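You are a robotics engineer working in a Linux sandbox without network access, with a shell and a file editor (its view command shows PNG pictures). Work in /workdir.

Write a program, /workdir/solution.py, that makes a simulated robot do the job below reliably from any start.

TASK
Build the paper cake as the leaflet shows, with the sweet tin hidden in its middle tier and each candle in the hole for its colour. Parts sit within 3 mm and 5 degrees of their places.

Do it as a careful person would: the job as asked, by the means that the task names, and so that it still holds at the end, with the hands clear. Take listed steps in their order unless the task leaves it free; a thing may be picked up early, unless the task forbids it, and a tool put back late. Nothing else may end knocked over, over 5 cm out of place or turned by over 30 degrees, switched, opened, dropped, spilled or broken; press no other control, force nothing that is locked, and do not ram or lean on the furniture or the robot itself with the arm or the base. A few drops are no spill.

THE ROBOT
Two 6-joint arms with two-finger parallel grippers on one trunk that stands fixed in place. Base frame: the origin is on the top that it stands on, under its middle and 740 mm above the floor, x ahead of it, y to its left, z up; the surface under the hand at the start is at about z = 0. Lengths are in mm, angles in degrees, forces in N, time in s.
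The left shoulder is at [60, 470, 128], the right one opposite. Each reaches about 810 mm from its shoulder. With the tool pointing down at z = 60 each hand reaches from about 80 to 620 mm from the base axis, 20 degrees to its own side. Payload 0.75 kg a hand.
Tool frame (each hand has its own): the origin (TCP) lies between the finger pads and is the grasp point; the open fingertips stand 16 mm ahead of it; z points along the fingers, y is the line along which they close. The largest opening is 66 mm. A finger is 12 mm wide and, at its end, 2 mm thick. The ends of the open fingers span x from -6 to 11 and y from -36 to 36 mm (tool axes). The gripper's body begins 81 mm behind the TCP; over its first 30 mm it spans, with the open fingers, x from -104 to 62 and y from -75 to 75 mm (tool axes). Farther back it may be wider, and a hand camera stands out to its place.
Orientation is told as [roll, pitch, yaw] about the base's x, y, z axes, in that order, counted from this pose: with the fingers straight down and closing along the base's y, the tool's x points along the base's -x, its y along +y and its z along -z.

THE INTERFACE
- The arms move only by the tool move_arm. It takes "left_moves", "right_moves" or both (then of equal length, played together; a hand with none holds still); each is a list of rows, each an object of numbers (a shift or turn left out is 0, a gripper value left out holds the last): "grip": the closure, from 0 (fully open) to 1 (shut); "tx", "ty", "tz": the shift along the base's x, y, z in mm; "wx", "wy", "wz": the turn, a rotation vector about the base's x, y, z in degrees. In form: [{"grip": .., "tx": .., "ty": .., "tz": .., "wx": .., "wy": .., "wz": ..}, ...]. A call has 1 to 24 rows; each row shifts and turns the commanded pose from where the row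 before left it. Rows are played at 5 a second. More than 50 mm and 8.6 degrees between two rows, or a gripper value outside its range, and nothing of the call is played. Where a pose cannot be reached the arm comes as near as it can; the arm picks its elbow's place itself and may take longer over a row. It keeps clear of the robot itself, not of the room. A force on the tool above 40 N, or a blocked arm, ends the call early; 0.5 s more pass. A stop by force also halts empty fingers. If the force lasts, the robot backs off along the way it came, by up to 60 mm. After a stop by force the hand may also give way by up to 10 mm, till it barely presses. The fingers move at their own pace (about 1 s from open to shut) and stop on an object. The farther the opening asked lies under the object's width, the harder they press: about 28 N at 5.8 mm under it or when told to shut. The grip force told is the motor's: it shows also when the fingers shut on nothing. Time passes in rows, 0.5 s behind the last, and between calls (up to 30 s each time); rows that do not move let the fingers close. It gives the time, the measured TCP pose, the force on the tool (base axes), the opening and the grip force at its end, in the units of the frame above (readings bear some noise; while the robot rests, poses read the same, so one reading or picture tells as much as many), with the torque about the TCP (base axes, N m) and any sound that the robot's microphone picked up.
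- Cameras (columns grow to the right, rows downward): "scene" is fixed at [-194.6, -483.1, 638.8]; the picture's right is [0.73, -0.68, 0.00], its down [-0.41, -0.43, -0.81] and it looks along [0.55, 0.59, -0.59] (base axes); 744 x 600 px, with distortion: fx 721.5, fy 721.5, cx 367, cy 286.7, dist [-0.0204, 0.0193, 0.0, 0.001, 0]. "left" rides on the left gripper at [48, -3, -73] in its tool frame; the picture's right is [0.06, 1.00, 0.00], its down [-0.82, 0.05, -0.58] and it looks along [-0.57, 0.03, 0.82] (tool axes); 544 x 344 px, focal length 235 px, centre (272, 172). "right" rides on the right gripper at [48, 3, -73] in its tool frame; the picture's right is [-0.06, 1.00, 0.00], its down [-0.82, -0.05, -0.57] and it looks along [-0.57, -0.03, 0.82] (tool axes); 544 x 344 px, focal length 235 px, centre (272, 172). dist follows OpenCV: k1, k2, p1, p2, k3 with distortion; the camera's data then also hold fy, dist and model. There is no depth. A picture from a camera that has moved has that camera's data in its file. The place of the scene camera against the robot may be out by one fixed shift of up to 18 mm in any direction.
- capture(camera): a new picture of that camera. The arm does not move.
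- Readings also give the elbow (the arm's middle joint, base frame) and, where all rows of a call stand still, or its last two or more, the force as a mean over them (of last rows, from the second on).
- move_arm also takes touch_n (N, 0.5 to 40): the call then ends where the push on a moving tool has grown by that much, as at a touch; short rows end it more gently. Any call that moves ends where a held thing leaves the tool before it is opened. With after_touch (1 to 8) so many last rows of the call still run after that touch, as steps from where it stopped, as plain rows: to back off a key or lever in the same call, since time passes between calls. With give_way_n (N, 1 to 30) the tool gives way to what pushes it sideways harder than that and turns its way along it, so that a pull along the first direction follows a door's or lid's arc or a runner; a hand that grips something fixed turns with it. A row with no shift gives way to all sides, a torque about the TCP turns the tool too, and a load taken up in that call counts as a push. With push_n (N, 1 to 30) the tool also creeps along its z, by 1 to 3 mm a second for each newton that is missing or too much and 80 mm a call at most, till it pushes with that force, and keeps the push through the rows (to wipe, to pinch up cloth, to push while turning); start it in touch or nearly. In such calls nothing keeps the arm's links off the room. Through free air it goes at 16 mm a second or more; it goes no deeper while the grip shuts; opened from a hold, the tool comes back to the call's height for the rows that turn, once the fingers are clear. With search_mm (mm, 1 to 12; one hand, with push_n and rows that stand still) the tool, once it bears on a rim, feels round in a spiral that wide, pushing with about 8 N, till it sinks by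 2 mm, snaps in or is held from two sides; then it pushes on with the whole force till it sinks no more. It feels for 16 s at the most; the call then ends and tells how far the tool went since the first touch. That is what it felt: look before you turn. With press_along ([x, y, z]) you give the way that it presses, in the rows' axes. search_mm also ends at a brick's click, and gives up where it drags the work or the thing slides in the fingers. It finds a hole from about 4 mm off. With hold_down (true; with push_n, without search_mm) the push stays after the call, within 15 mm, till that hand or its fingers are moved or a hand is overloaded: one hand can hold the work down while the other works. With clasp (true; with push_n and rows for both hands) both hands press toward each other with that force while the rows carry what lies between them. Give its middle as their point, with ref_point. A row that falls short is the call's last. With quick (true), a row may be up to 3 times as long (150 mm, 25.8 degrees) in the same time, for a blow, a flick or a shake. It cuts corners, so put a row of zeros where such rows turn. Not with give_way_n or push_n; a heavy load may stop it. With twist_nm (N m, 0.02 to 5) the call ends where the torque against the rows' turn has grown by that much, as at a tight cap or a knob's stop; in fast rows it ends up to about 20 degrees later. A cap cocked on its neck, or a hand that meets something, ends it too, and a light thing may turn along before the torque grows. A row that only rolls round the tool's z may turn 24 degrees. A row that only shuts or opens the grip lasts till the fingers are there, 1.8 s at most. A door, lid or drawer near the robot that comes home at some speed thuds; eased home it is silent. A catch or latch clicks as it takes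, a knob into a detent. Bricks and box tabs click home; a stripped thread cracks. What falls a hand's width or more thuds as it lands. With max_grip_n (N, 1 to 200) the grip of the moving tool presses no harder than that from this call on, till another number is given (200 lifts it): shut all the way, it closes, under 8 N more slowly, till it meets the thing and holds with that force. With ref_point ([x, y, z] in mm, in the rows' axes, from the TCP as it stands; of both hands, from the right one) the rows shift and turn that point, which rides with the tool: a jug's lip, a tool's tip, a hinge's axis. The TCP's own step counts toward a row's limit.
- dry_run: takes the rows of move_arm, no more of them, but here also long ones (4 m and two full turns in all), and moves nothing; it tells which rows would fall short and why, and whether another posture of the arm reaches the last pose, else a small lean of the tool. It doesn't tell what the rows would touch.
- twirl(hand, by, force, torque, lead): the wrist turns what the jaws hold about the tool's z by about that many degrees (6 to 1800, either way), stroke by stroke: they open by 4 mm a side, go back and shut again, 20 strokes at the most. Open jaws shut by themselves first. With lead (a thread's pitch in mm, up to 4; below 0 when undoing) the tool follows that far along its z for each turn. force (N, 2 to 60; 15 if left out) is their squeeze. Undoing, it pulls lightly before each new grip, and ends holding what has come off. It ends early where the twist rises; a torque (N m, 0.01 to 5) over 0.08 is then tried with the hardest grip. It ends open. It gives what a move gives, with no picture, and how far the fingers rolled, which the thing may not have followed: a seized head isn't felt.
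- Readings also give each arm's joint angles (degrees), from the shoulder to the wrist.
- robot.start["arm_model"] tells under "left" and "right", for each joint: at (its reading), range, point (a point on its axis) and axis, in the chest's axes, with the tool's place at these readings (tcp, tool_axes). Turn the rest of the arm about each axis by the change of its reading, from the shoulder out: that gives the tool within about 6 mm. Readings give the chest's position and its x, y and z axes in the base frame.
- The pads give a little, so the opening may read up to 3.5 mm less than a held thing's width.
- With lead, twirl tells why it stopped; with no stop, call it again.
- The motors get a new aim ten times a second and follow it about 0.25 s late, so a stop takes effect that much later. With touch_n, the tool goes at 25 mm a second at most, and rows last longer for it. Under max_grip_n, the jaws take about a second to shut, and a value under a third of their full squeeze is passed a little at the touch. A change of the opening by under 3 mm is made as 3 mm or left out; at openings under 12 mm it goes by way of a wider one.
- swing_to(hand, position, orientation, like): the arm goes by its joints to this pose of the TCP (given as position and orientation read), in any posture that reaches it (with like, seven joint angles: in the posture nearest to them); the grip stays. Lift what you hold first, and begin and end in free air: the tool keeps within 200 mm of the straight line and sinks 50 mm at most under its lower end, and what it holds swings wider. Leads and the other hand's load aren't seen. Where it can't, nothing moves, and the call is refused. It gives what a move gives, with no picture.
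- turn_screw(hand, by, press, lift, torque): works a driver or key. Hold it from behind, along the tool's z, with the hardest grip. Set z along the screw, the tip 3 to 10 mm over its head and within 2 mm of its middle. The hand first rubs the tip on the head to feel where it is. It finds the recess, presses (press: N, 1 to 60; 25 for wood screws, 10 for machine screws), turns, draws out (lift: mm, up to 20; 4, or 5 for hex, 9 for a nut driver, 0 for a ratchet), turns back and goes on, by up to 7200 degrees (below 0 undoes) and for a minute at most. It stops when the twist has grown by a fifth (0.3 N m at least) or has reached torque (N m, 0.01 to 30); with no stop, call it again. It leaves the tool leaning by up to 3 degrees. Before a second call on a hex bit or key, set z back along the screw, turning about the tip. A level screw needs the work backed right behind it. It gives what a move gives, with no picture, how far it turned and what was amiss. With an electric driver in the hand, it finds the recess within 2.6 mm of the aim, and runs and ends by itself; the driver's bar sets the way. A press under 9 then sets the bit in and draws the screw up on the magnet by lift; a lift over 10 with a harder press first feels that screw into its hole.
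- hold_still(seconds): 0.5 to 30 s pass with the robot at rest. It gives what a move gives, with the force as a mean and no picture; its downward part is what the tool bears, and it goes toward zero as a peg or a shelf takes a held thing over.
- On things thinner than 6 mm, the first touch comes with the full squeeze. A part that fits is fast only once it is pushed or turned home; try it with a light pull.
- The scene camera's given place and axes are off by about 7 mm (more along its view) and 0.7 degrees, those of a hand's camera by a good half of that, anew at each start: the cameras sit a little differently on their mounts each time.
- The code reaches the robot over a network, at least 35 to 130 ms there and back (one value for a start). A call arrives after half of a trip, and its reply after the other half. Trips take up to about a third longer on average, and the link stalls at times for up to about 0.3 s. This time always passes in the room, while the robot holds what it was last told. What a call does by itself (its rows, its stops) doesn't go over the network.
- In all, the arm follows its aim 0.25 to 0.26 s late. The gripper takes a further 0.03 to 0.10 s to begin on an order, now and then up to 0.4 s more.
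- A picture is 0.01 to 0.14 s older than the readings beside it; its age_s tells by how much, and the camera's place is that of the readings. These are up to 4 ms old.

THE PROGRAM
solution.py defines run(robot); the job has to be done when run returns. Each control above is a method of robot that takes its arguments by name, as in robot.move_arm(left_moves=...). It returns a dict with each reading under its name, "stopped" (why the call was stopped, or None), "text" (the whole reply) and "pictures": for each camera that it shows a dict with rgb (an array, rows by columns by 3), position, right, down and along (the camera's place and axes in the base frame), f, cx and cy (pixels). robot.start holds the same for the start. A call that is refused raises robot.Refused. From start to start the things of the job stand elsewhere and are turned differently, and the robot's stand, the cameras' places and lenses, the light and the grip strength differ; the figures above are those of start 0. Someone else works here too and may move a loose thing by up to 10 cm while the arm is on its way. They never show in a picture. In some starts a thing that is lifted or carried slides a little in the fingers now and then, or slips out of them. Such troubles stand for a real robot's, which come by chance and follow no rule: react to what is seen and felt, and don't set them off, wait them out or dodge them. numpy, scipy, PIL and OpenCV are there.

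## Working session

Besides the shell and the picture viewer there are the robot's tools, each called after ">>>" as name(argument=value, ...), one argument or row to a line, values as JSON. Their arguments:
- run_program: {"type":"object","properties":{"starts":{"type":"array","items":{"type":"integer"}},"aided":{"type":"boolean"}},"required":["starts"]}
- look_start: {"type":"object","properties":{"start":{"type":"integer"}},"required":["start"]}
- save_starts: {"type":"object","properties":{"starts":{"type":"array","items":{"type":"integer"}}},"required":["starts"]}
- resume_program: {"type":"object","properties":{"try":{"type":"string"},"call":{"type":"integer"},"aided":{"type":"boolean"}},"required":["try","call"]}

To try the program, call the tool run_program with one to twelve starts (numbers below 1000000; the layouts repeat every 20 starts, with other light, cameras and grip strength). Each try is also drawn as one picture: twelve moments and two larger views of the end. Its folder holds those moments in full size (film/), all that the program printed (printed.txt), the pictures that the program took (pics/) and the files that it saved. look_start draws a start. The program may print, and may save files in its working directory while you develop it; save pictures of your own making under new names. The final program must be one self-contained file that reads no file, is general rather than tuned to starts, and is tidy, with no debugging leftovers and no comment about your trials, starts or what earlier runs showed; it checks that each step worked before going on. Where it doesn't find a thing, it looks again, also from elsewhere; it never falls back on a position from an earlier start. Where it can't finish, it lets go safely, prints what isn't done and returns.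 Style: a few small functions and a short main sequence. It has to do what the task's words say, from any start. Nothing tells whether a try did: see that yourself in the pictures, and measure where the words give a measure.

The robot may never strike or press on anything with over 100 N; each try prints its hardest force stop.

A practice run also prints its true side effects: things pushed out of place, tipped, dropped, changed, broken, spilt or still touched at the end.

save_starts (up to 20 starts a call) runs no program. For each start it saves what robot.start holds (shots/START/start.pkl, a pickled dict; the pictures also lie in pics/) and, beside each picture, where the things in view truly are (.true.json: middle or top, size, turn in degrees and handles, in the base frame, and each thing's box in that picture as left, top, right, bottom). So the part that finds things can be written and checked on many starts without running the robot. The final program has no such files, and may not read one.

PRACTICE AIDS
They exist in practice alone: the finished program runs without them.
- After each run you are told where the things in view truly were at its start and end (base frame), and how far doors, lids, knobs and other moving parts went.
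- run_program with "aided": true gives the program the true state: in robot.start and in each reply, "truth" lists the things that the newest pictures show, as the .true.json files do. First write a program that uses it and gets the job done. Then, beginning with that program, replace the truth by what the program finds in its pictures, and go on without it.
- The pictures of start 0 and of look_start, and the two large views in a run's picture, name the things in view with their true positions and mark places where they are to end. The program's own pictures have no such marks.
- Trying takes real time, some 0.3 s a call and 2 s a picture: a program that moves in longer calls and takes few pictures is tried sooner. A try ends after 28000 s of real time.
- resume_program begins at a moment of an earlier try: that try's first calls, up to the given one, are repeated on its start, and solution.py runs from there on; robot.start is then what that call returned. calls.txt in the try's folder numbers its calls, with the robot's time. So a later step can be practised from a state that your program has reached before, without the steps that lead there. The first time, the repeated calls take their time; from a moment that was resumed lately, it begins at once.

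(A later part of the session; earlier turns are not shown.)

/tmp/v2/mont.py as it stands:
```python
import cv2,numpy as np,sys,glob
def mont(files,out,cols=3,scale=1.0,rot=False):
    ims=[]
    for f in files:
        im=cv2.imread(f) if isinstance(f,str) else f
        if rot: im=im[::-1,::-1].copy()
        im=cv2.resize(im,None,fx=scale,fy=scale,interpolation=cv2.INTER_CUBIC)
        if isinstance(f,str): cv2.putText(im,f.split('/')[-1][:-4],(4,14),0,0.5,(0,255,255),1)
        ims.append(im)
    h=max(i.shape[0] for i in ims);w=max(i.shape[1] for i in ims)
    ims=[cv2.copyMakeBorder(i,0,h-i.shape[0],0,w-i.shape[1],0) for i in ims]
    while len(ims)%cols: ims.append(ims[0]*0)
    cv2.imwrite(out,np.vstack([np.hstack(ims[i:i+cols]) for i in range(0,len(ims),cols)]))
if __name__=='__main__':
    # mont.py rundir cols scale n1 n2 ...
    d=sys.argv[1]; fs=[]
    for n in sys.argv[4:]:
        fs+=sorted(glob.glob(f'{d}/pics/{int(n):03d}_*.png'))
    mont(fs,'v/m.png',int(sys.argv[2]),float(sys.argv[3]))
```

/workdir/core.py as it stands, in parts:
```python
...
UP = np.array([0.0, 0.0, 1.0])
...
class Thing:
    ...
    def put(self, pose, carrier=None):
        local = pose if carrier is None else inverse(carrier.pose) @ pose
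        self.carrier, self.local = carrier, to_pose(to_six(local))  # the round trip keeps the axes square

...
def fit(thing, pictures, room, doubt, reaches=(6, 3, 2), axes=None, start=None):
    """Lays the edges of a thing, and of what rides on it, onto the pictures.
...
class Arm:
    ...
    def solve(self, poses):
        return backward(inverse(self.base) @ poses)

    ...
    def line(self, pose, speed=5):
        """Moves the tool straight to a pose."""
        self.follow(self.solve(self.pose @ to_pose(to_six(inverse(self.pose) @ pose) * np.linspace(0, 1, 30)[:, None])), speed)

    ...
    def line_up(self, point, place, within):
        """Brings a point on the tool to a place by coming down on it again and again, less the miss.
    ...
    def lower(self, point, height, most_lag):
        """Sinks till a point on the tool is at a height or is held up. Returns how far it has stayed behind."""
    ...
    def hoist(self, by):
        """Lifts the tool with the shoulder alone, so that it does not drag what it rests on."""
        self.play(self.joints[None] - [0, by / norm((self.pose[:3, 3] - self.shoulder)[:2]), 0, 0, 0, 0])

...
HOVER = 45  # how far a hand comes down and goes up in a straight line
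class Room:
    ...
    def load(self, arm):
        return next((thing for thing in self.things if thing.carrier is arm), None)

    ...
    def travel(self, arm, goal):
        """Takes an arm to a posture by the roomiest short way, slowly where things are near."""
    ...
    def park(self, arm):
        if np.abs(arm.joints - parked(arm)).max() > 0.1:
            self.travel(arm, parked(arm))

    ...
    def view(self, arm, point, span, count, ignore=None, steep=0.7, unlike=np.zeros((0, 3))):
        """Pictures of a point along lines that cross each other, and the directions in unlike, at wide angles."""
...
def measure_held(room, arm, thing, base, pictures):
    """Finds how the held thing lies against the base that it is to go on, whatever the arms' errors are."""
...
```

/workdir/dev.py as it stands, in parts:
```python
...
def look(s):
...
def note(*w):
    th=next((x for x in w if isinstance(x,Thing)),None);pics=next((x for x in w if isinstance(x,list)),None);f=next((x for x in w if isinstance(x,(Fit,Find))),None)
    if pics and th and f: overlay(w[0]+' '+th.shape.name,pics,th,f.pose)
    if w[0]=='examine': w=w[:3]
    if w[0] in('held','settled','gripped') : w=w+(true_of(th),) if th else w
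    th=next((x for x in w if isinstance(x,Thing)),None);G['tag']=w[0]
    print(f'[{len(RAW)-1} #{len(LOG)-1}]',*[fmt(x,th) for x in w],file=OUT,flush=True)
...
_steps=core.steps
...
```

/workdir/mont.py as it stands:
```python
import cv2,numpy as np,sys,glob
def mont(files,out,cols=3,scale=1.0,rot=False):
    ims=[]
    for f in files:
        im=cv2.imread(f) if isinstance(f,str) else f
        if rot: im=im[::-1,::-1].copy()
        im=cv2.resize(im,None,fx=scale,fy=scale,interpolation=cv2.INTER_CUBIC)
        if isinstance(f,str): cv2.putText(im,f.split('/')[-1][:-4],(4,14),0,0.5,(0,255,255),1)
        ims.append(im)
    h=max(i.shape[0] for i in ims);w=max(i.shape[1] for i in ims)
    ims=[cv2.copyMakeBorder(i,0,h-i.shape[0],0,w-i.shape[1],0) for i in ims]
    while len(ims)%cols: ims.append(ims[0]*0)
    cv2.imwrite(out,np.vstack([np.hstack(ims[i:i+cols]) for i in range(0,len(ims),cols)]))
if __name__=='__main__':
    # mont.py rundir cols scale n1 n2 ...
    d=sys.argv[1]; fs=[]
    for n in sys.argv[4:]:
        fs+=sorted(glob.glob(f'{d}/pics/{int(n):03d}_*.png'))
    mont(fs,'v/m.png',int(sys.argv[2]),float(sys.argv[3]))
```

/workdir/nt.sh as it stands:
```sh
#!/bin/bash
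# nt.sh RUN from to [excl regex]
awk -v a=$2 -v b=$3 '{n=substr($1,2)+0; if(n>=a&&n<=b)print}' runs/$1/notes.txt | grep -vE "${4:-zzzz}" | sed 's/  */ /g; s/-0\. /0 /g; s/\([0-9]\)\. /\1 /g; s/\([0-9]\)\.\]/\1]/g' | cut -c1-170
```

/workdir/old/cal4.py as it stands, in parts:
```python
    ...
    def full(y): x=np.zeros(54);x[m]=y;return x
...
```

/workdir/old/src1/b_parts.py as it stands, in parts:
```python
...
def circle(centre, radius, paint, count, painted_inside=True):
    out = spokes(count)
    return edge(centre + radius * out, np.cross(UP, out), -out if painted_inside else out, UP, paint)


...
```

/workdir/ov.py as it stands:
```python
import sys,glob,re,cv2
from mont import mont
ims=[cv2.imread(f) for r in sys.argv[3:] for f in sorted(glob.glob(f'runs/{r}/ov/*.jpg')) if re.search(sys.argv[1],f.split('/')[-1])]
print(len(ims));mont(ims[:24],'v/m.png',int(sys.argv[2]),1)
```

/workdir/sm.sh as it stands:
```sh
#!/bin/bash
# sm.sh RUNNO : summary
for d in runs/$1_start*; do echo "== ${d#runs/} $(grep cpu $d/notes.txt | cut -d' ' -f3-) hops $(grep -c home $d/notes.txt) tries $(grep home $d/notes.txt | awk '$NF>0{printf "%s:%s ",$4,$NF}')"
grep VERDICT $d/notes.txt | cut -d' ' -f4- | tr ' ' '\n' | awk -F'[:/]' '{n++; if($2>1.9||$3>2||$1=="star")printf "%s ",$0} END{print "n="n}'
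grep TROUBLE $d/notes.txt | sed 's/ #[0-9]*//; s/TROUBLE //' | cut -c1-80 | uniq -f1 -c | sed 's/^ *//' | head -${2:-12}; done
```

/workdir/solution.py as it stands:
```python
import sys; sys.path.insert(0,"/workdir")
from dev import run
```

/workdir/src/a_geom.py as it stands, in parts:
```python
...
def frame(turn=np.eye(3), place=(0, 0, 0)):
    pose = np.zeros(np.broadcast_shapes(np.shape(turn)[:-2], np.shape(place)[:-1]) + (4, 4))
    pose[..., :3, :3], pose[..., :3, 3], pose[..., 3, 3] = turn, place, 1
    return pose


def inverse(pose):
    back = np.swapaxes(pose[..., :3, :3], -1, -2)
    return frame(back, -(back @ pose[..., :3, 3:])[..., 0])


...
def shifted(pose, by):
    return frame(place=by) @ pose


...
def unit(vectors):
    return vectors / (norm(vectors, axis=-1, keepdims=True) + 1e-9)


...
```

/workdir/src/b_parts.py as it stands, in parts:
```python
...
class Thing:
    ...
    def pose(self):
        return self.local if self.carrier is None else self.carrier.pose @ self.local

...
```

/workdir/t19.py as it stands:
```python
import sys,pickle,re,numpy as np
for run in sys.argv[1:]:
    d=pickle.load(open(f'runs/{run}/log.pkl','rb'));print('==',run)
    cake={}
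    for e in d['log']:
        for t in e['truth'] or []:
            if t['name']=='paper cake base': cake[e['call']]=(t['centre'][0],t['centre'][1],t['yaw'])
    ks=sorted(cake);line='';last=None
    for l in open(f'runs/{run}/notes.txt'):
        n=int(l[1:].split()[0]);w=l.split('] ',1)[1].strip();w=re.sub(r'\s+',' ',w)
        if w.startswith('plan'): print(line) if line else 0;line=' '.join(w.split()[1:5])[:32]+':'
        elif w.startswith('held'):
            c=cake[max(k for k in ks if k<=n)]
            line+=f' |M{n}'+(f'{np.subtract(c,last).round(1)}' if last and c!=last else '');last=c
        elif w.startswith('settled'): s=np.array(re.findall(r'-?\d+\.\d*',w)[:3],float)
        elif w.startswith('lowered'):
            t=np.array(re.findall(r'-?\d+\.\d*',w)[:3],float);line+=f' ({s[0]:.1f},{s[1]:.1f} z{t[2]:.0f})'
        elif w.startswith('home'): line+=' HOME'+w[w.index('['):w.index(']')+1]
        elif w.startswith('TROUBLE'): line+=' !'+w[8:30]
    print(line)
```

```bash
cd /workdir && export OMP_NUM_THREADS=1 OPENBLAS_NUM_THREADS=1; ./sm.sh 022; grep -h "star" runs/022_start7/notes.txt runs/022_start9/notes.txt | sed 's/  */ /g' | cut -c1-190
```

```text
== 022_start10 cpu 93.5 hops 19 tries top:2 yellow:1 green:9 pink:3 rose:14 
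star:1.4/0/y0 n=15
1 [1130] the fingers cannot get down to the rose
== 022_start5 cpu 95.9 hops 22 tries star:1 green:5 purple:1 rose:1 rose:1 rose:1 
star:1.0/0/y-1 rose:2.0/0 rose:2.0/0 n=13
1 [151] no free way for the right arm
2 [576] the fingers cannot get down to the yellow candle
1 [980] the rose had moved
== 022_start6 cpu 94.6 hops 19 tries orange:3 yellow:1 green:9 blue:5 purple:6 rose:6 rose:8 
star:1.4/0/y0 n=15
1 [191] the fingers missed the drum
== 022_start7 cpu 92.7 hops 19 tries purple:2 pink:2 rose:4 
star:1.0/0/y1 n=15
1 [191] the fingers missed the drum
1 [848] the fingers cannot get down to the pink candle
1 [942] the rose had moved
1 [1009] cannot see how the rose lies in the hand
== 022_start8 cpu 92.4 hops 21 tries star:2 orange:3 yellow:3 pink:1 rose:1 rose:13 
star:1.0/0/y0 n=14
1 [439] no free way for the left arm
1 [616] the fingers cannot get down to the yellow candle
== 022_start9 cpu 117.1 hops 21 tries drum:1 star:1 blue:3 rose:1 rose:1 rose:3 
star:1.0/0/y-30 n=15
1 [1044] the rose had moved
2 [1361] the rose does not go in
2 [1650] cannot see how the rose lies in the hand
1 [1775] no way to bring the rose to its place
[128 #38] stock star c0.44 s0.47 t0.6 mid[ 442.1 -312.3 45.5] moved[0. 0. 0.]
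[349 #85] examine star c0.51 s0.55 t0.4 mid[ 442.4 -312. 46.1] moved[0.3 0.3 0.6]
[349 #85] in place? star [-338.8 -107.1 -117.1] 0.4 2.8
[349 #85] plan star right lean-25 z52 to[380. 38. 125.] t0 [ 2.6 1. -9999. 0.2 0.2 0.3]
[354 #86] confirm star s0.34 n20 d[ 1.4 0.1 -0.2 0.1 1. 1.1] tip[0.04 1.9 1.14]
[361 #86] gripped star 7.5 [0.3 0.1 0.6 -0.3 0.4 -0.3] 
[371 #89] held star s0.49 n118 d[-0.2 -0.8 0. 0.7 0.1 0.3] tip[0.28 0.04 0.01] #87:[-0.9 0.3 1.1] #88:[-0. 0.2 0.4] #89:[-0.5 0.8 0.6] False 
[383 #89] home star [1.3 0.2 1.1] 2.1 attempt 0
[395 #92] examine star c0.15 s0.35 t0.1 mid[380.8 38.1 163.4] moved[0.3 0.9 0.3]
[395 #92] in place? star [0. -1. 1.4] 0.1 0.6
[1314 #260] over star s0.44 n161 d[ 0.1 -0.4 -0.7 -0.3 -0.4 -0.6] tip[-0.07 -0.34 -0.55]
[1314 #260] in place? star [-0.4 -0.8 0.8] 0.3 0.1
[1316 #260] VERDICT drum:1.0/0 lid:1.7/0 top:1.4/0 star:1.0/0/y1 red:0.8/0 orange:0.7/0 yellow:1.0/0 green:0.7/0 blue:0.3/0 purple:0.4/0 pink:1.2/0 rose:1.2/0 rose:1.2/0 rose:1.2/0 rose:1.1/
[127 #40] stock star c0.33 s0.45 t0.3 mid[ 396.1 -360.6 45.5] moved[0. 0. 0.]
[351 #83] examine star c0.55 s0.61 t0.3 mid[ 396.4 -360.6 45.6] moved[ 0.3 -0. 0.1]
[351 #83] in place? star [103.7 -329.7 -116.7] 0.2 85.6
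[351 #83] plan star right lean-4 z55 to[324. -23. 126.] t0 [ 2.5 1. -9999. 0.1 0.1 0.3]
[355 #84] confirm star s0.52 n25 d[-0.1 0.5 -0.2 -0.6 -0.1 0.9] tip[-0.98 -0.19 0.93]
[362 #84] gripped star 7.4 [-0.1 -0.1 -0.1 0.4 -0.6 0.6] 
[372 #87] held star s0.43 n109 d[-0.4 0.7 0. -0.1 0.2 -0.1] tip[ 0.45 -0.67 0.12] #85:[0.9 0. 0.3] #86:[0.8 0.5 0.7] #87:[ 0.1 -0. 1.1] False 
[392 #87] home star [-1.1 -2.3 1.4] 0.5 attempt 1
[405 #90] examine star c0.29 s0.41 t0.2 mid[323.2 -24.1 163.3] moved[ 0.3 0.4 -0.7]
[405 #90] in place? star [-0.7 -1.7 0.8] 0.2 0.5
[2020 #324] over star s0.25 n77 d[ 0.8 -0.4 -1. 1. 1.2 -0.1] tip[ 1.3 1.68 -0.08]
[2020 #324] in place? star [0.3 -0.4 0.7] 0.8 0.5
[2021 #324] VERDICT drum:0.2/0 lid:1.4/0 top:1.7/0 star:1.0/0/y-30 red:1.0/0 orange:1.1/0 yellow:1.0/0 green:0.5/0 blue:0.5/0 purple:0.4/0 pink:0.4/0 rose:1.7/0 rose:1.1/0 rose:1.2/0 rose:1.
```

```bash
cd /workdir && export OMP_NUM_THREADS=1 OPENBLAS_NUM_THREADS=1; cat > t26.py <<'E'
import sys,pickle,re,numpy as np
d=pickle.load(open(f'runs/{sys.argv[1]}/log.pkl','rb'));last={}
for e in d['log']:
    for t in e['truth'] or []:
        if re.search(sys.argv[2],t['name']):
            v=(t['centre'],t['yaw'],t['tilt']);o=last.get(t['name'])
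            if o is None or np.abs(np.subtract(v[0],o[0])).max()>2 or abs(v[1]-o[1])>2: print(o and o[3],e['call'],t['name'],v);last[t['name']]=v+(e['call'],)
            else: last[t['name']]=o[:3]+(e['call'],)
E
python t26.py 022_start9 star; python t19.py 022_start6 022_start10 022_start8 | grep -E '==|\).*\(.*\).*\(' | cut -c1-420
```

```text
None 4 star topper ([397.0, -360.0, 45.0], -91.0, 0)
355 368 star topper ([322.0, -23.0, 195.0], -5.0, 1)
372 399 star topper ([321.0, -25.0, 163.0], -5.0, 0)
763 783 star topper ([320.0, -22.0, 163.0], -3.0, 0)
1478 1512 star topper ([323.0, -23.0, 163.0], -4.0, 0)
1734 1770 star topper ([321.0, -24.0, 163.0], -34.0, 4)
== 022_start6
orange candle left lean-28: |M583 (-0.2,0.1 z17) (-0.9,-0.8 z17) (0.0,0.7 z17) |M615[-4.  3.  1.] (-0.7,0.0 z6) HOME[0.1 -0.6 1.7]
green candle right lean-47: |M748[ 1. -1.  0.] (-0.2,-0.6 z15) (0.8,-0.2 z15) (-1.2,0.8 z15) |M785[-2. -1. -1.] (0.4,-0.7 z16) (-0.7,0.4 z15) (-1.3,-0.1 z16) |M822[-2. -2. -1.] (0.5,-0.7 z16) (-0.2,0.2 z16) (-0.4,-1.1 z16) |M859[-3. -2. -1.] (0.1,0.8 z6) HOME[0.5 2. 0.6]
blue candle right lean-28: |M913 (-0.5,-0.3 z14) (0.2,0.2 z14) (-0.7,-0.4 z13) |M953[-2. -1.  0.] (0.5,-0.2 z10) (-0.1,0.3 z14) (-0.9,-0.7 z6) HOME[0.2 -0.1 -0.7]
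purple candle right lean-23: |M1022 (-0.2,-0.3 z14) (-0.2,-0.3 z14) (-1.1,-0.1 z14) |M1062[-1. -2. -1.] (-0.1,-0.5 z15) (-0.3,0.1 z16) (-0.3,-0.6 z15) |M1100[-1. -1.  0.] (0.6,-0.6 z6) HOME[0.3 1.4 -0.4]
rose left lean55 z25: |M1307 (-0.1,0.2 z7) (-0.4,-0.4 z7) (-1.0,0.8 z7) |M1345 (-0.9,0.4 z8) (-0.2,0.5 z7) (-0.6,0.8 z8) |M1378 (-0.8,-0.4 z2) HOME[0.4 -2.7 1. ]
rose right lean-39 z27: |M1433 (-0.4,0.3 z8) (0.9,0.3 z8) (-0.7,-0.6 z8) |M1473[-1. -1.  1.] (0.2,-1.0 z7) (0.3,0.5 z8) (-0.9,-0.8 z7) |M1507[ 0.  0. -1.] (0.4,-0.4 z8) (-1.6,0.3 z8) (-0.3,-1.2 z3) HOME[1.5 -0.7 0.5]
== 022_start10
top tier left lean-5: |M302 (-0.3,0.4 z13) (-0.1,-0.2 z12) (-0.0,0.5 z6) HOME[1.2 1.5 -1.4]
green candle right lean62: |M680 (0.7,-0.4 z11) (0.7,0.5 z15) (-0.9,-0.3 z15) |M720[-1. -1.  0.] (-0.4,-1.3 z15) (-0.2,-0.6 z15) (-0.2,0.7 z16) |M757[-2. -1. -1.] (0.1,-0.1 z13) (-0.7,0.6 z14) (-1.5,-1.5 z14) |M795 (-0.1,-0.2 z7) HOME[0.4 0.5 0.2]
pink candle right lean28: |M952 (-0.5,-0.7 z14) (-0.1,-0.2 z14) (-0.5,-0.1 z13) |M985 (-0.0,-0.9 z7) HOME[1.1 0.4 -0.4]
rose right lean-31 z27: |M1213[ 0. -1.  0.] (0.1,-0.4 z6) (-0.1,1.1 z6) (-0.3,-0.4 z6) |M1249 (0.3,-1.2 z6) (0.1,0.4 z7) (-0.6,-0.8 z7) |M1284[0. 1. 0.] (0.9,-0.5 z6) (-0.4,-0.1 z6) (0.0,-1.7 z5) |M1321[1. 1. 0.] (0.5,0.3 z7) (-1.3,-0.4 z7) (1.4,-0.6 z7) |M1357[1. 1. 0.] (-0.3,0.5 z10) (-0.8,-1.6 z9) (1.0,-0.1 z4) HOME[0.9 0.8 3. ]
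== 022_start8
star left lean1 z47: |M404 (0.2,0.1 z19) (-0.1,-0.1 z18) (-0.3,0.2 z8) HOME[0.2 -0.2 1.3] !no free way for the le
orange candle right lean27: |M534 (-0.2,0.0 z15) (0.1,-0.1 z15) (-0.8,-0.4 z15) |M567 (0.3,-0.7 z7) HOME[0.8 1.8 0.1]
yellow candle left lean-33: |M646 (-0.5,0.5 z15) (-0.3,0.2 z15) (0.2,0.6 z14) |M672[-1.  1.  0.] (-0.8,0.1 z5) HOME[0.5 -1.5 -0.4]
rose right lean35 z27: |M1297 (-0.4,0.7 z7) (0.4,-0.3 z8) (-0.6,-0.3 z7) |M1337 (0.1,-1.0 z8) (0.1,1.2 z8) (-1.1,-0.5 z6) |M1377 (0.4,-0.5 z8) (-0.4,0.7 z7) (-0.9,-1.7 z8) |M1411[-1. -1.  0.] (0.7,0.7 z8) (-1.3,-0.1 z8) (0.2,-1.0 z8) |M1445[-1.  0. -1.] (-0.0,0.7 z7) (-0.5,-1.1 z3) HOME[-0.8 0.7 1.2]
```

```bash
cd /workdir && export OMP_NUM_THREADS=1 OPENBLAS_NUM_THREADS=1
cat > exp2.py <<'E'
import dev
from dev import *
import dev as D
OLD=core.set_down;DATA=[]
def cake_seen(room,arm):
    p=arm.look();return fit(room.cake,[p],room.things,[.01,.01,.5,2,2,.01],(5,3,2,2)).pose
def set_down(room,arm,thing,seat):
    if not seat.depth: return OLD(room,arm,thing,seat)
    rng=np.random.default_rng(len(DATA))
    out=unit((seat.pose[:3,3]-arm.shoulder)*[1,1,0]);tan=np.cross(UP,out);B=np.array([out,tan,UP])
    room.park(arm.other)
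    room.travel(arm,arm.solve(shifted(seat.pose,HOVER*UP)@inverse(thing.local)))
    for th in (0,5):
        def above(h): return frame(Rotation.from_rotvec(th*tan,degrees=True).as_matrix()@seat.pose[:3,:3],seat.pose[:3,3]+h*UP)@inverse(thing.local)
        arm.line(above(seat.depth+16))
        pics=room.view(arm.other,seat.pose[:3,3]+(seat.depth+9)*UP,160,2,thing,0.5,arm.pose[:3,[2]].T)
        measure_held(room,arm,thing,seat.base,pics+[arm.look()])
        arm.line(above(seat.depth+4),4);foot=thing.local[:3,3]
        arm.line_up(foot,seat.pose[:3,3]+(seat.depth+2.5)*UP,.8)
        ref=None
        for k in range(20):
            a=rng.uniform(0,7);r=(1.3 if th==0 else 1.8)*rng.uniform()**.5;aside=r*(np.cos(a)*out+np.sin(a)*tan)-(.3 if th==0 else .8)*out
            arm.line(above(seat.depth+4),4)
            arm.line_up(foot,seat.pose[:3,3]+(seat.depth+2.5)*UP+aside,.6)
            c=cake_seen(room,arm);drag=np.zeros(3)
            if ref is None: ref=inverse(room.cake.pose)@c
            else:
                b=seat.pose[:3,3];room.cake.put(c@inverse(ref));drag=B@(seat.pose[:3,3]-b);DATA[-1]['drag']=drag
            s=B@(thing.pose[:3,3]-seat.pose[:3,3])-seat.depth*UP;ax=B@thing.pose[:3,2]*57.3
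            lag=arm.lower(foot,seat.pose[2,3]+seat.depth-3.5,2.6)
            e=B@(thing.pose[:3,3]-seat.pose[:3,3])-seat.depth*UP
            DATA.append(dict(name=thing.shape.name,side=arm.side,th=th,s=s,e=e,lag=lag,ax=ax,drag=np.zeros(3)))
            note('peck',thing,th,'lastdrag',drag,s,e,lag,ax[:2])
            arm.hoist(lag+6-min(e[2],0))
            pickle.dump(DATA,open('pecks.pkl','wb'))
    return OLD(room,arm,thing,seat)
core.set_down=set_down
def steps(room):
    S=list(D._steps(room));yield S[8];yield S[9];yield S[-1]
core.steps=steps
core.look_over=lambda *a:None
E
printf 'import sys; sys.path.insert(0,"/workdir")\nfrom exp2 import run\n' > solution.py; python -c "
import os;os.chdir('/tmp');import sys;sys.path.insert(0,'/workdir');import exp2"
```

```text
(no output)
```

>>> run_program(
  starts=[6,10,8],
  aided=true,
)

```text
start 6: the program ran to its end; ended at 4615 s after 2513 calls; force stops 0; side effects: none; picture: runs/023_start6/film.png
truly, at the start (base frame, mm): paper cake base middle [407.0, 45.0, 34.0], turned -98.0 degrees; middle tier drum middle [433.0, 253.0, 29.0], turned -90.0 degrees; sweet tin middle [398.0, 389.0, 17.0], turned 135.0 degrees; tier lid middle [299.0, 253.0, 20.0], turned -90.0 degrees; top tier middle [300.0, 370.0, 27.0], turned -90.0 degrees; star topper middle [442.0, -311.0, 45.0], turned -94.0 degrees; red paper candle middle [449.0, -203.0, 46.0], turned -94.0 degrees; orange paper candle middle [361.0, -252.0, 46.0], turned -94.0 degrees; yellow paper candle middle [368.0, -144.0, 46.0], turned -94.0 degrees; green paper candle middle [446.0, -257.0, 46.0], turned -94.0 degrees; blue paper candle middle [357.0, -306.0, 46.0], turned -94.0 degrees; purple paper candle middle [452.0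, -149.0, 46.0], turned -94.0 degrees; pink paper candle middle [364.0, -198.0, 46.0], turned -94.0 degrees; paper rose middle [247.0, -82.0, 13.0], turned -180.0 degrees; paper rose middle [253.0, -175.0, 19.0], turned -24.0 degrees; paper rose middle [191.0, -184.0, 12.0], turned -88.0 degrees
truly, at the end (base frame, mm): paper cake base middle [347.0, -1.0, 34.0], turned -101.0 degrees; middle tier drum middle [433.0, 253.0, 29.0], turned -90.0 degrees; sweet tin middle [398.0, 389.0, 17.0], turned 135.0 degrees; tier lid middle [299.0, 253.0, 20.0], turned -90.0 degrees; top tier middle [300.0, 370.0, 27.0], turned -90.0 degrees; star topper middle [440.0, -316.0, 45.0], turned -94.0 degrees; red paper candle middle [448.0, -209.0, 46.0], turned -93.0 degrees; orange paper candle middle [359.0, -257.0, 46.0], turned -94.0 degrees; yellow paper candle middle [367.0, -149.0, 46.0], turned -94.0 degrees; green paper candle middle [412.0, -14.0, 83.0], turned 0.0 degrees; blue paper candle middle [389.0, -52.0, 83.0], turned -41.0 degrees; purple paper candle middle [452.0, -155.0, 46.0], turned -93.0 degrees; pink paper candle middle [363.0, -203.0, 46.0], turned -94.0 degrees; paper rose middle [410.0, -96.0, 17.0], turned -115.0 degrees; paper rose middle [252.0, -178.0, 19.0], turned -24.0 degrees; paper rose middle [191.0, -184.0, 12.0], turned -88.0 degrees
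the cake base had moved
the blue candle has turned in the hand

start 10: the program ran to its end; ended at 3184 s after 1751 calls; force stops 0; side effects: none; picture: runs/023_start10/film.png
truly, at the start (base frame, mm): paper cake base middle [310.0, 63.0, 34.0], turned -95.0 degrees; middle tier drum middle [383.0, 253.0, 29.0], turned -90.0 degrees; sweet tin middle [418.0, 338.0, 17.0], turned 89.0 degrees; tier lid middle [249.0, 253.0, 20.0], turned -90.0 degrees; top tier middle [250.0, 370.0, 27.0], turned -90.0 degrees; star topper middle [400.0, -296.0, 45.0], turned -90.0 degrees; red paper candle middle [400.0, -188.0, 46.0], turned -90.0 degrees; orange paper candle middle [315.0, -242.0, 46.0], turned -90.0 degrees; yellow paper candle middle [315.0, -134.0, 46.0], turned -90.0 degrees; green paper candle middle [400.0, -242.0, 46.0], turned -90.0 degrees; blue paper candle middle [315.0, -296.0, 46.0], turned -90.0 degrees; purple paper candle middle [400.0, -134.0, 46.0], turned -90.0 degrees; pink paper candle middle [315.0, -188.0, 46.0], turned -90.0 degrees; paper rose middle [165.0, -85.0, 12.0], turned 82.0 degrees; paper rose middle [203.0, -148.0, 19.0], turned -130.0 degrees; paper rose middle [156.0, -170.0, 12.0], turned -10.0 degrees
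truly, at the end (base frame, mm): paper cake base middle [269.0, 5.0, 34.0], turned -93.0 degrees; middle tier drum middle [383.0, 253.0, 29.0], turned -90.0 degrees; sweet tin middle [418.0, 338.0, 17.0], turned 89.0 degrees; tier lid middle [249.0, 253.0, 20.0], turned -90.0 degrees; top tier middle [250.0, 370.0, 27.0], turned -90.0 degrees; star topper middle [399.0, -299.0, 45.0], turned -90.0 degrees; red paper candle middle [400.0, -190.0, 46.0], turned -90.0 degrees; orange paper candle middle [314.0, -244.0, 46.0], turned -90.0 degrees; yellow paper candle middle [315.0, -136.0, 46.0], turned -90.0 degrees; green paper candle middle [334.0, 1.0, 83.0], turned 147.0 degrees; blue paper candle middle [317.0, -40.0, 83.0], turned -173.0 degrees; purple paper candle middle [400.0, -136.0, 46.0], turned -90.0 degrees; pink paper candle middle [315.0, -190.0, 46.0], turned -90.0 degrees; paper rose middle [163.0, -103.0, 11.0], turned 81.0 degrees; paper rose middle [344.0, -80.0, 17.0], turned -154.0 degrees; paper rose middle [156.0, -170.0, 12.0], turned -10.0 degrees
the green candle has turned in the hand
the green candle has turned in the hand

start 8: the program ran to its end; ended at 4183 s after 2233 calls; force stops 0; side effects: none; picture: runs/023_start8/film.png
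truly, at the start (base frame, mm): paper cake base middle [344.0, 50.0, 34.0], turned -4.0 degrees; middle tier drum middle [420.0, 245.0, 29.0], turned -97.0 degrees; sweet tin middle [451.0, 336.0, 17.0], turned 171.0 degrees; tier lid middle [287.0, 263.0, 20.0], turned -97.0 degrees; top tier middle [303.0, 378.0, 27.0], turned -97.0 degrees; star topper middle [450.0, -296.0, 45.0], turned -90.0 degrees; red paper candle middle [450.0, -188.0, 46.0], turned -90.0 degrees; orange paper candle middle [365.0, -242.0, 46.0], turned -90.0 degrees; yellow paper candle middle [365.0, -134.0, 46.0], turned -90.0 degrees; green paper candle middle [450.0, -242.0, 46.0], turned -90.0 degrees; blue paper candle middle [365.0, -296.0, 46.0], turned -90.0 degrees; purple paper candle middle [450.0, -134.0, 46.0], turned -90.0 degrees; pink paper candle middle [365.0, -188.0, 46.0], turned -90.0 degrees; paper rose middle [187.0, -157.0, 12.0], turned 164.0 degrees; paper rose middle [291.0, -344.0, 12.0], turned 23.0 degrees; paper rose middle [251.0, -180.0, 19.0], turned 25.0 degrees
truly, at the end (base frame, mm): paper cake base middle [299.0, -6.0, 34.0], turned -2.0 degrees; middle tier drum middle [420.0, 245.0, 29.0], turned -97.0 degrees; sweet tin middle [451.0, 336.0, 17.0], turned 171.0 degrees; tier lid middle [287.0, 263.0, 20.0], turned -97.0 degrees; top tier middle [303.0, 378.0, 27.0], turned -97.0 degrees; star topper middle [446.0, -305.0, 45.0], turned -90.0 degrees; red paper candle middle [446.0, -197.0, 46.0], turned -89.0 degrees; orange paper candle middle [361.0, -251.0, 46.0], turned -90.0 degrees; yellow paper candle middle [361.0, -144.0, 46.0], turned -90.0 degrees; green paper candle middle [302.0, 60.0, 83.0], turned 58.0 degrees; blue paper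 candle middle [343.0, 43.0, 83.0], turned 41.0 degrees; purple paper candle middle [446.0, -143.0, 46.0], turned -89.0 degrees; pink paper candle middle [361.0, -197.0, 46.0], turned -90.0 degrees; paper rose middle [187.0, -157.0, 12.0], turned 164.0 degrees; paper rose middle [290.0, -353.0, 12.0], turned 22.0 degrees; paper rose middle [377.0, -88.0, 17.0], turned -167.0 degrees
no free way for the left arm
the green candle has turned in the hand
the blue candle has turned in the hand
the rose has turned in the hand
```

```bash
cd /workdir && export OMP_NUM_THREADS=1 OPENBLAS_NUM_THREADS=1; cat > t27.py <<'E'
import pickle,sys,numpy as np,cv2,itertools
from mont import mont
ims=[]
for run in sys.argv[1:]:
    D=pickle.load(open(f'runs/{run}/pecks.pkl','rb'))
    for b in range(0,len(D),20):
        g=D[b:b+20];im=np.full((250,250,3),255,np.uint8)
        for k in range(-2,3): c=(0,0,0) if k==0 else (220,220,220);cv2.line(im,(125+45*k,0),(125+45*k,250),c);cv2.line(im,(0,125+45*k),(250,125+45*k),c)
        for p in g:
            ok=p['e'][2]<-3;a=(int(125+45*p['s'][0]),int(125-45*p['s'][1]));e=(int(125+45*p['e'][0]),int(125-45*p['e'][1]))
            col=(0,160,0) if ok else (0,140,255) if p['e'][2]<-1.8 else (0,0,255)
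            cv2.circle(im,a,4,col,-1);cv2.line(im,a,e,col,1)
        dr=np.array([p['drag'] for p in g[:-1]]);ok=np.array([p['e'][2]<-3 for p in g[:-1]])
        cv2.putText(im,f"{run[4:]} {g[0]['name']} {g[0]['side'][0]} t{g[0]['th']}",(2,12),0,.42,(0,0,0));ims.append(im)
        print(run,g[0]['name'],g[0]['th'],'ok',ok.sum(),'drag fail',dr[~ok].mean(0)[:2].round(1),dr[~ok].std(0)[:2].round(1),'drag ok',dr[ok].mean(0)[:2].round(1) if ok.any() else '','ax',np.mean([p['ax'][:2] for p in g],0).round(1),'zfail',np.median([p['e'][2] for p in g if p['e'][2]>-3]).round(1))
mont(ims[:30],'v/m.png',6,1)
E
python t27.py 023_start6 023_start10 023_start8
```

```text
023_start6 green candle 0 ok 7 drag fail [-1.1 -0. ] [2.3 0.4] drag ok [-2.8  0.2] ax [-0.9  0.1] zfail 0.7
023_start6 green candle 5 ok 8 drag fail [-0.6  0.1] [1.4 0.4] drag ok [-1.8  0.1] ax [4.2 0.1] zfail 0.1
023_start6 blue candle 0 ok 6 drag fail [ 0.8 -0.6] [1.4 0.9] drag ok [ 0.5 -0.4] ax [-1.  0.] zfail 0.6
023_start6 blue candle 0 ok 5 drag fail [-0.3  0.2] [0.5 0.3] drag ok [0.2 0.2] ax [-1.  0.] zfail 0.2
023_start6 blue candle 5 ok 8 drag fail [ 0. -0.] [0.3 0.2] drag ok [-0.5  0.2] ax [ 4.3 -0. ] zfail -1.8
023_start6 blue candle 0 ok 15 drag fail [-0.8 -0.1] [1.1 0.3] drag ok [0.1 0.1] ax [-1.1 -0.1] zfail -0.1
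023_start6 blue candle 5 ok 11 drag fail [ 0.2 -0.1] [0.2 0.2] drag ok [-0.2  0.1] ax [4. 0.] zfail -0.0
023_start6 rose 0 ok 13 drag fail [-0.2  0.1] [0.1 0.1] drag ok [ 0.1 -0.1] ax [-0.8  0.4] zfail -0.9
023_start6 rose 5 ok 8 drag fail [0. 0.] [0.3 0.3] drag ok [ 0.  -0.1] ax [4.1 0.3] zfail -0.9
023_start6 rose 0 ok 3 drag fail [ 0.  -0.1] [0.2 0.2] drag ok [-0.1  0.2] ax [-1.   0.1] zfail -1.6
023_start6 rose 5 ok 10 drag fail [ 0.1 -0. ] [0.2 0.3] drag ok [ 0.  -0.2] ax [4.1 0.3] zfail -1.0
023_start10 green candle 0 ok 6 drag fail [-0.3 -0.1] [1.  0.2] drag ok [-1.1 -0.1] ax [-0.8 -0.2] zfail -0.7
023_start10 green candle 0 ok 4 drag fail [-1.6 -0.4] [1.7 0.5] drag ok [-1.9 -0.7] ax [-0.6 -0.4] zfail 1.7
023_start10 green candle 0 ok 11 drag fail [-0.1 -0. ] [0.4 0.2] drag ok [-1.   0.3] ax [-0.4  0.4] zfail 0.1
023_start10 green candle 5 ok 7 drag fail [0.1 0. ] [0.5 0.3] drag ok [-0.2  0.1] ax [4.6 0.3] zfail -0.2
023_start10 blue candle 0 ok 10 drag fail [-0.9  0.5] [0.9 0.5] drag ok [-0.7  0.2] ax [-0.8 -0. ] zfail 1.4
023_start10 blue candle 5 ok 12 drag fail [ 0.1 -0.1] [0.2 0.2] drag ok [0.  0.1] ax [ 4.2 -0. ] zfail -0.5
023_start10 rose 0 ok 7 drag fail [0.1 0.1] [0.1 0.1] drag ok [ 0.1 -0.3] ax [-0.7  0.5] zfail -1.4
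023_start10 rose 5 ok 6 drag fail [0. 0.] [0.2 0.3] drag ok [-0.  -0.1] ax [4.2 0.3] zfail -1.0
023_start8 green candle 0 ok 4 drag fail [-0.2  0.1] [0.9 0.3] drag ok [-0.4 -0. ] ax [-1.  -0.1] zfail -1.0
023_start8 green candle 0 ok 7 drag fail [-0.6  0. ] [1.9 0.3] drag ok [-2.8  0.1] ax [-1.3 -0.1] zfail -0.1
023_start8 green candle 5 ok 6 drag fail [0.4 0.1] [0.5 0.3] drag ok [-1.9  0.2] ax [ 3.9 -0. ] zfail -0.8
023_start8 blue candle 0 ok 1 drag fail [-0.2 -0. ] [0.9 0.4] drag ok [-0.7  1.7] ax [-0.8  0.2] zfail -0.6
023_start8 blue candle 0 ok 7 drag fail [-0.3  0. ] [1.2 0.5] drag ok [-0.6  0.3] ax [-0.5  0.3] zfail -0.6
023_start8 blue candle 5 ok 4 drag fail [-0.5  0.2] [0.9 0.6] drag ok [-0.1 -0.1] ax [4.5 0.3] zfail 0.5
023_start8 rose 0 ok 7 drag fail [-0.5  0.3] [1.2 0.6] drag ok [-1.   0.2] ax [-0.9  0.2] zfail 2.9
023_start8 rose 5 ok 0 drag fail [-0.  0.] [0.2 0.2] drag ok  ax [4.3 0.1] zfail 1.0
023_start8 rose 0 ok 9 drag fail [0. 0.] [0.2 0.2] drag ok [-0.5  0. ] ax [-1.   0.2] zfail 1.4
023_start8 rose 5 ok 4 drag fail [-0.   0.1] [0.2 0.2] drag ok [-0.  -0.1] ax [4.1 0.1] zfail -1.5
```

View /workdir/v/m.png

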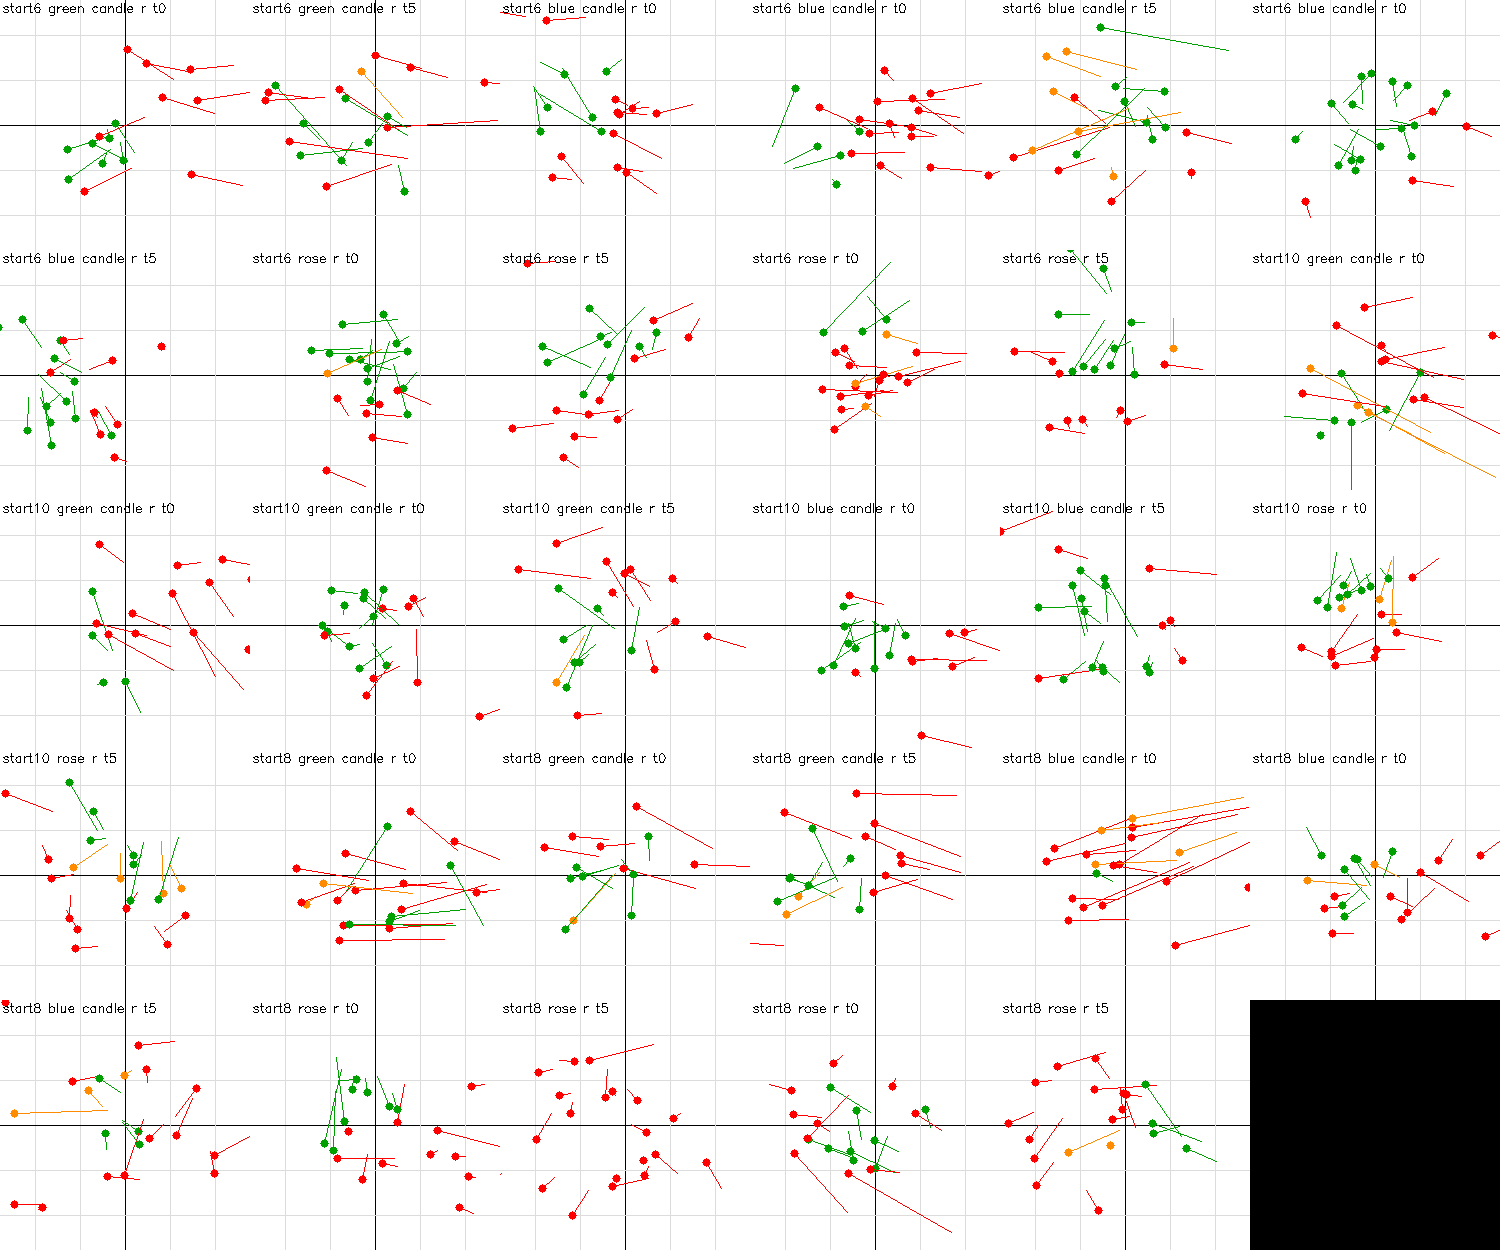

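```bash
cd /workdir && export OMP_NUM_THREADS=1 OPENBLAS_NUM_THREADS=1; ./nt.sh 022_start9 1010 1830 "miss|lower|settled|down" | cut -c1-150 | grep -v "cake base"
```

```text
[1010 #201] home rose [0 -0.5 0.8] 0.3 attempt 0
[1024 #204] examine rose c0.59 s0.50 t4.3 mid[250.2 64.6 15.2] moved[ 0.7 0.2 -0.5]
[1024 #204] in place? rose [0.9 0.2 -0.1] 3.9 0.0
[1035 #207] examine rose c-0.53 s0.00 t67.5 mid[ 143.7 -149 13.3] moved[0 0 0]
[1044 #211] TROUBLE the rose had moved
[1052 #214] examine rose c1.00 s0.62 t177.5 mid[ 193.3 -116.8 14.5] moved[-0.1 0.6 0.7]
[1052 #214] in place? rose [-202.3 -185.4 -0.2] 177.6 0.0
[1052 #214] plan rose right lean147 z6 to[145 -41 13] t90 [12.4 7 1 1.9 1.3 1 ]
[1057 #215] confirm rose s0.85 n23 d[-1 -0.4 0 -0.3 0.3 -1.3] tip[-0.37 0.5 -1.32]
[1064 #215] gripped rose 25.5 [0.2 0.2 0.1 0.5 -1.6 1 ] 
[1074 #218] held rose s0.59 n75 d[ 1.6 -2.3 1 0.7 0.2 -0.1] tip[-0.49 -0.15 -0.62] #216:[0 -0.6 -0.8] #217:[ 0.8 -0.9 -0.2] #218:[ 0 0 -0] False 
[1079 #218] home rose [0.8 1.5 0.5] 89.1 attempt 0
[1090 #221] examine rose c0.61 s0.39 t39.5 mid[136.9 -28.6 8.3] moved[-8.6 -0.6 -5.6]
[1090 #221] in place? rose [-265.4 -101.9 -6.4] 39.7 0.0
[1090 #221] plan rose left lean-39 z28 to[410 52 5] t0 [ 4.3 1 -9999 0.7 0.3 1.2]
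[1094 #222] confirm rose s0.55 n17 d[ 0.1 1.1 -0.9 -0.3 -2.1 -2.3] tip[-0.59 -2.08 -2.37]
[1101 #222] gripped rose 26.4 [-0.1 -0.2 0.1 0.3 0.3 -0.2] 
[1112 #225] held rose s0.28 n42 d[-0.2 -1.2 -0.2 1.7 0.5 -2.4] tip[-0.3 0.92 2.82] #223:[-0.7 -0.2 -0.4] #224:[ 0.1 -0.1 1.1] #225:[ 0.1 -0.6 1.9] Fal
[1148 #228] held rose s0.32 n42 d[-0.1 4.1 -0.1 -0.6 0.5 0.3] tip[-1.07 -1.22 -0.1 ] #226:[ 0.3 -0.2 4.6] #227:[-0.1 0 1.3] #228:[-0.3 -0.3 1.7] False
[1188 #231] held rose s0.32 n40 d[ 0.3 -2.1 0.2 0.2 -0.4 0.3] tip[ 0.77 0.45 -0.29] #229:[ 0.3 -0.3 1.3] #230:[ 0 -0.4 1.4] #231:[ 0.1 -0.4 1.6] False
[1223 #234] held rose s0.24 n33 d[ 0.2 1 0.1 -0.4 -0.2 -0.1] tip[ 0.22 -0.19 -0.01] #232:[ 1.4 -0.2 3 ] #233:[ 0.2 -0.3 1.1] #234:[ 0.3 -0.4 1.8] Fals
[1261 #237] held rose s0.37 n46 d[-0.2 -0.4 -0.1 -0.2 0.7 -0.4] tip[-0.57 0.81 0.2 ] #235:[ 0.9 -0.1 4 ] #236:[0.2 0.1 1.2] #237:[0 -0.1 1.8] False 
[1298 #240] held rose s0.39 n50 d[ 0.1 4.8 0.1 -0.1 -0.1 0.5] tip[-0.63 -2.31 0.11] #238:[ 0.5 -0.2 2.5] #239:[-0.3 0.1 1.1] #240:[-0.4 -0.4 1.6] Fals
[1336 #243] held rose s0.35 n41 d[-0.1 4.7 -0.1 -1.6 0.5 0.2] tip[-0.8 -0.61 -0.51] #241:[ 0.3 -1.1 2.7] #242:[-0.2 -0.3 1.6] #243:[-0.2 -0.1 1.6] Fal
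[1361 #243] TROUBLE the rose does not go in
[1363 #243] plan rose left lean-29 z27 to[410 52 5] t0 [ 2.8 1 -9999 0 0.8 0 ]
[1374 #246] held rose s0.23 n27 d[ 0 2 0 -1.3 -1.4 -0.4] tip[ 1.36 -0.47 -0.13] #244:[-0.3 0.9 -0.3] #245:[-0.2 -0.2 0.9] #246:[-0.3 -0.2 1.5] False 
[1409 #249] held rose s0.33 n41 d[ 0 -8 0 2 0.9 0.1] tip[0.39 2.18 0.74] #247:[-0.3 -0.3 3 ] #248:[-0.1 -0.1 0.8] #249:[-0.2 -0.2 1.6] False 
[1441 #252] held rose s0.38 n47 d[ 0.1 -1 0.1 0.4 -0.2 0.4] tip[ 0.15 -0.27 -0.19] #250:[-0.1 -0.3 0.9] #251:[ 0.1 -0.4 1.2] #252:[ 0.1 -0.7 1.4] Fals
[1478 #255] held rose s0.32 n32 d[ 0.3 4.5 0.2 -1 -0.3 -0.3] tip[-0.28 -1.14 0.09] #253:[0.2 0.2 0.8] #254:[0 -0.2 1.1] #255:[ 0.3 -0.5 1.7] False 
[1516 #258] held rose s0.22 n30 d[ 0.1 -0.8 0.1 -0.3 -0.3 -0.1] tip[ 0.65 0.29 -0.14] #256:[ 1.6 -0.7 2 ] #257:[ 0.1 -0.4 1.2] #258:[ 0.4 -0.7 1.5] Fa
[1551 #261] held rose s0.25 n30 d[ 0.3 2.5 0.2 -0.6 0.7 -0.1] tip[-0.85 -0.2 -0.05] #259:[0.1 0.3 1 ] #260:[-0.5 -0.6 1.6] #261:[-0.1 0 1.8] False 
[1590 #264] held rose s0.24 n33 d[ 0.2 5.2 0.1 -1.1 -0.8 -0.2] tip[-0.05 -1.65 0.01] #262:[ 0.8 -0.2 2.5] #263:[ 0.2 -0.2 1.1] #264:[ 0.5 -0.4 1.7] Fa
[1616 #264] TROUBLE the rose does not go in
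[1632 #267] examine rose c0.51 s0.37 t7.1 mid[150.8 78.5 7.1] moved[-0.7 16.8 -5.6]
[1632 #267] in place? rose [-262.1 6.6 -8.2] 6.9 0.0
[1632 #267] plan rose left lean18 z28 to[412 51 5] t0 [ 3.5 1 -9999 0.1 0.4 1 ]
[1635 #268] confirm rose s0.30 n15 d[0.5 2 0.2 0.5 1.7 3.4] tip[0.11 1.78 3.37]
[1642 #268] gripped rose 26.0 [0.1 0.2 -0.1 2 0.5 0.4] 
[1650 #271] held rose s0.15 n22 d[-0.1 5.8 0 -0.4 1.3 -1.9] tip[2.99 1.91 2.1 ] #269:[-0.4 0.1 0.3] #270:[-0.3 -0.3 1.1] #271:[0.1 0 0.7] False 
[1650 #271] TROUBLE cannot see how the rose lies in the hand
[1652 #271] plan rose left lean19 z29 to[411 51 5] t0 [ 2.3 1 -9999 0 0.3 0 ]
[1662 #274] held rose s0.23 n33 d[-0.2 -0.5 0.1 1.1 1.6 -3.9] tip[2.56 0.67 3.37] #272:[-0.2 0.9 -0.9] #273:[-0.2 0 1 ] #274:[0.1 0 0.9] False 
[1697 #277] held rose s0.17 n29 d[-0.2 -6.5 0.1 1.2 1 -0.3] tip[-0.07 -2.06 -0.15] #275:[0.2 0.1 0.7] #276:[ 0 0 1] #277:[ 0.7 0 1 ] False 
[1734 #280] held rose s0.16 n24 d[ 0.2 -6 0 0.1 0.1 -0.9] tip[-1.36 -2.06 0.6 ] #278:[0.4 0.5 1.3] #279:[ 0 0 1.1] #280:[-0.3 0.2 0.8] False 
[1773 #283] held rose s0.14 n20 d[ 0.3 -1.1 0 0.4 -0.1 0 ] tip[-0.2 0.02 -0.12] #281:[ 0.2 -0.3 0.7] #282:[-0.3 0.2 1 ] #283:[0 0.3 1 ] False 
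[1773 #283] TROUBLE cannot see how the rose lies in the hand
[1775 #283] TROUBLE no way to bring the rose to its place
[1791 #286] examine rose c0.67 s0.50 t39.4 mid[144.2 105.2 9.9] moved[ 2.2 -0.7 -2.5]
[1791 #286] in place? rose [-270.5 32.8 -5.6] 39.6 0.0
[1791 #286] plan rose left lean-47 z27 to[411 51 5] t0 [ 3.6 1 -9999 0.1 0.4 1.1]
[1794 #287] confirm rose s0.64 n28 d[ 0.9 1 -0.5 -0.5 -2.2 -4.3] tip[-0.72 -2.09 -4.41]
[1801 #287] gripped rose 25.9 [0.1 0.1 -0.1 0.5 -0.4 -0.4] 
[1811 #290] held rose s0.48 n66 d[ 0.1 0.7 0.1 -0.3 0.1 -1.7] tip[-0.22 1.05 1.06] #288:[-0.7 0 0 ] #289:[-0.2 0.2 1.1] #290:[-0.2 0.1 1.3] False 
```

```bash
cd /workdir && export OMP_NUM_THREADS=1 OPENBLAS_NUM_THREADS=1; python ov.py '^1[1-7].._held_rose' 6 022_start9
```

```text
57
```

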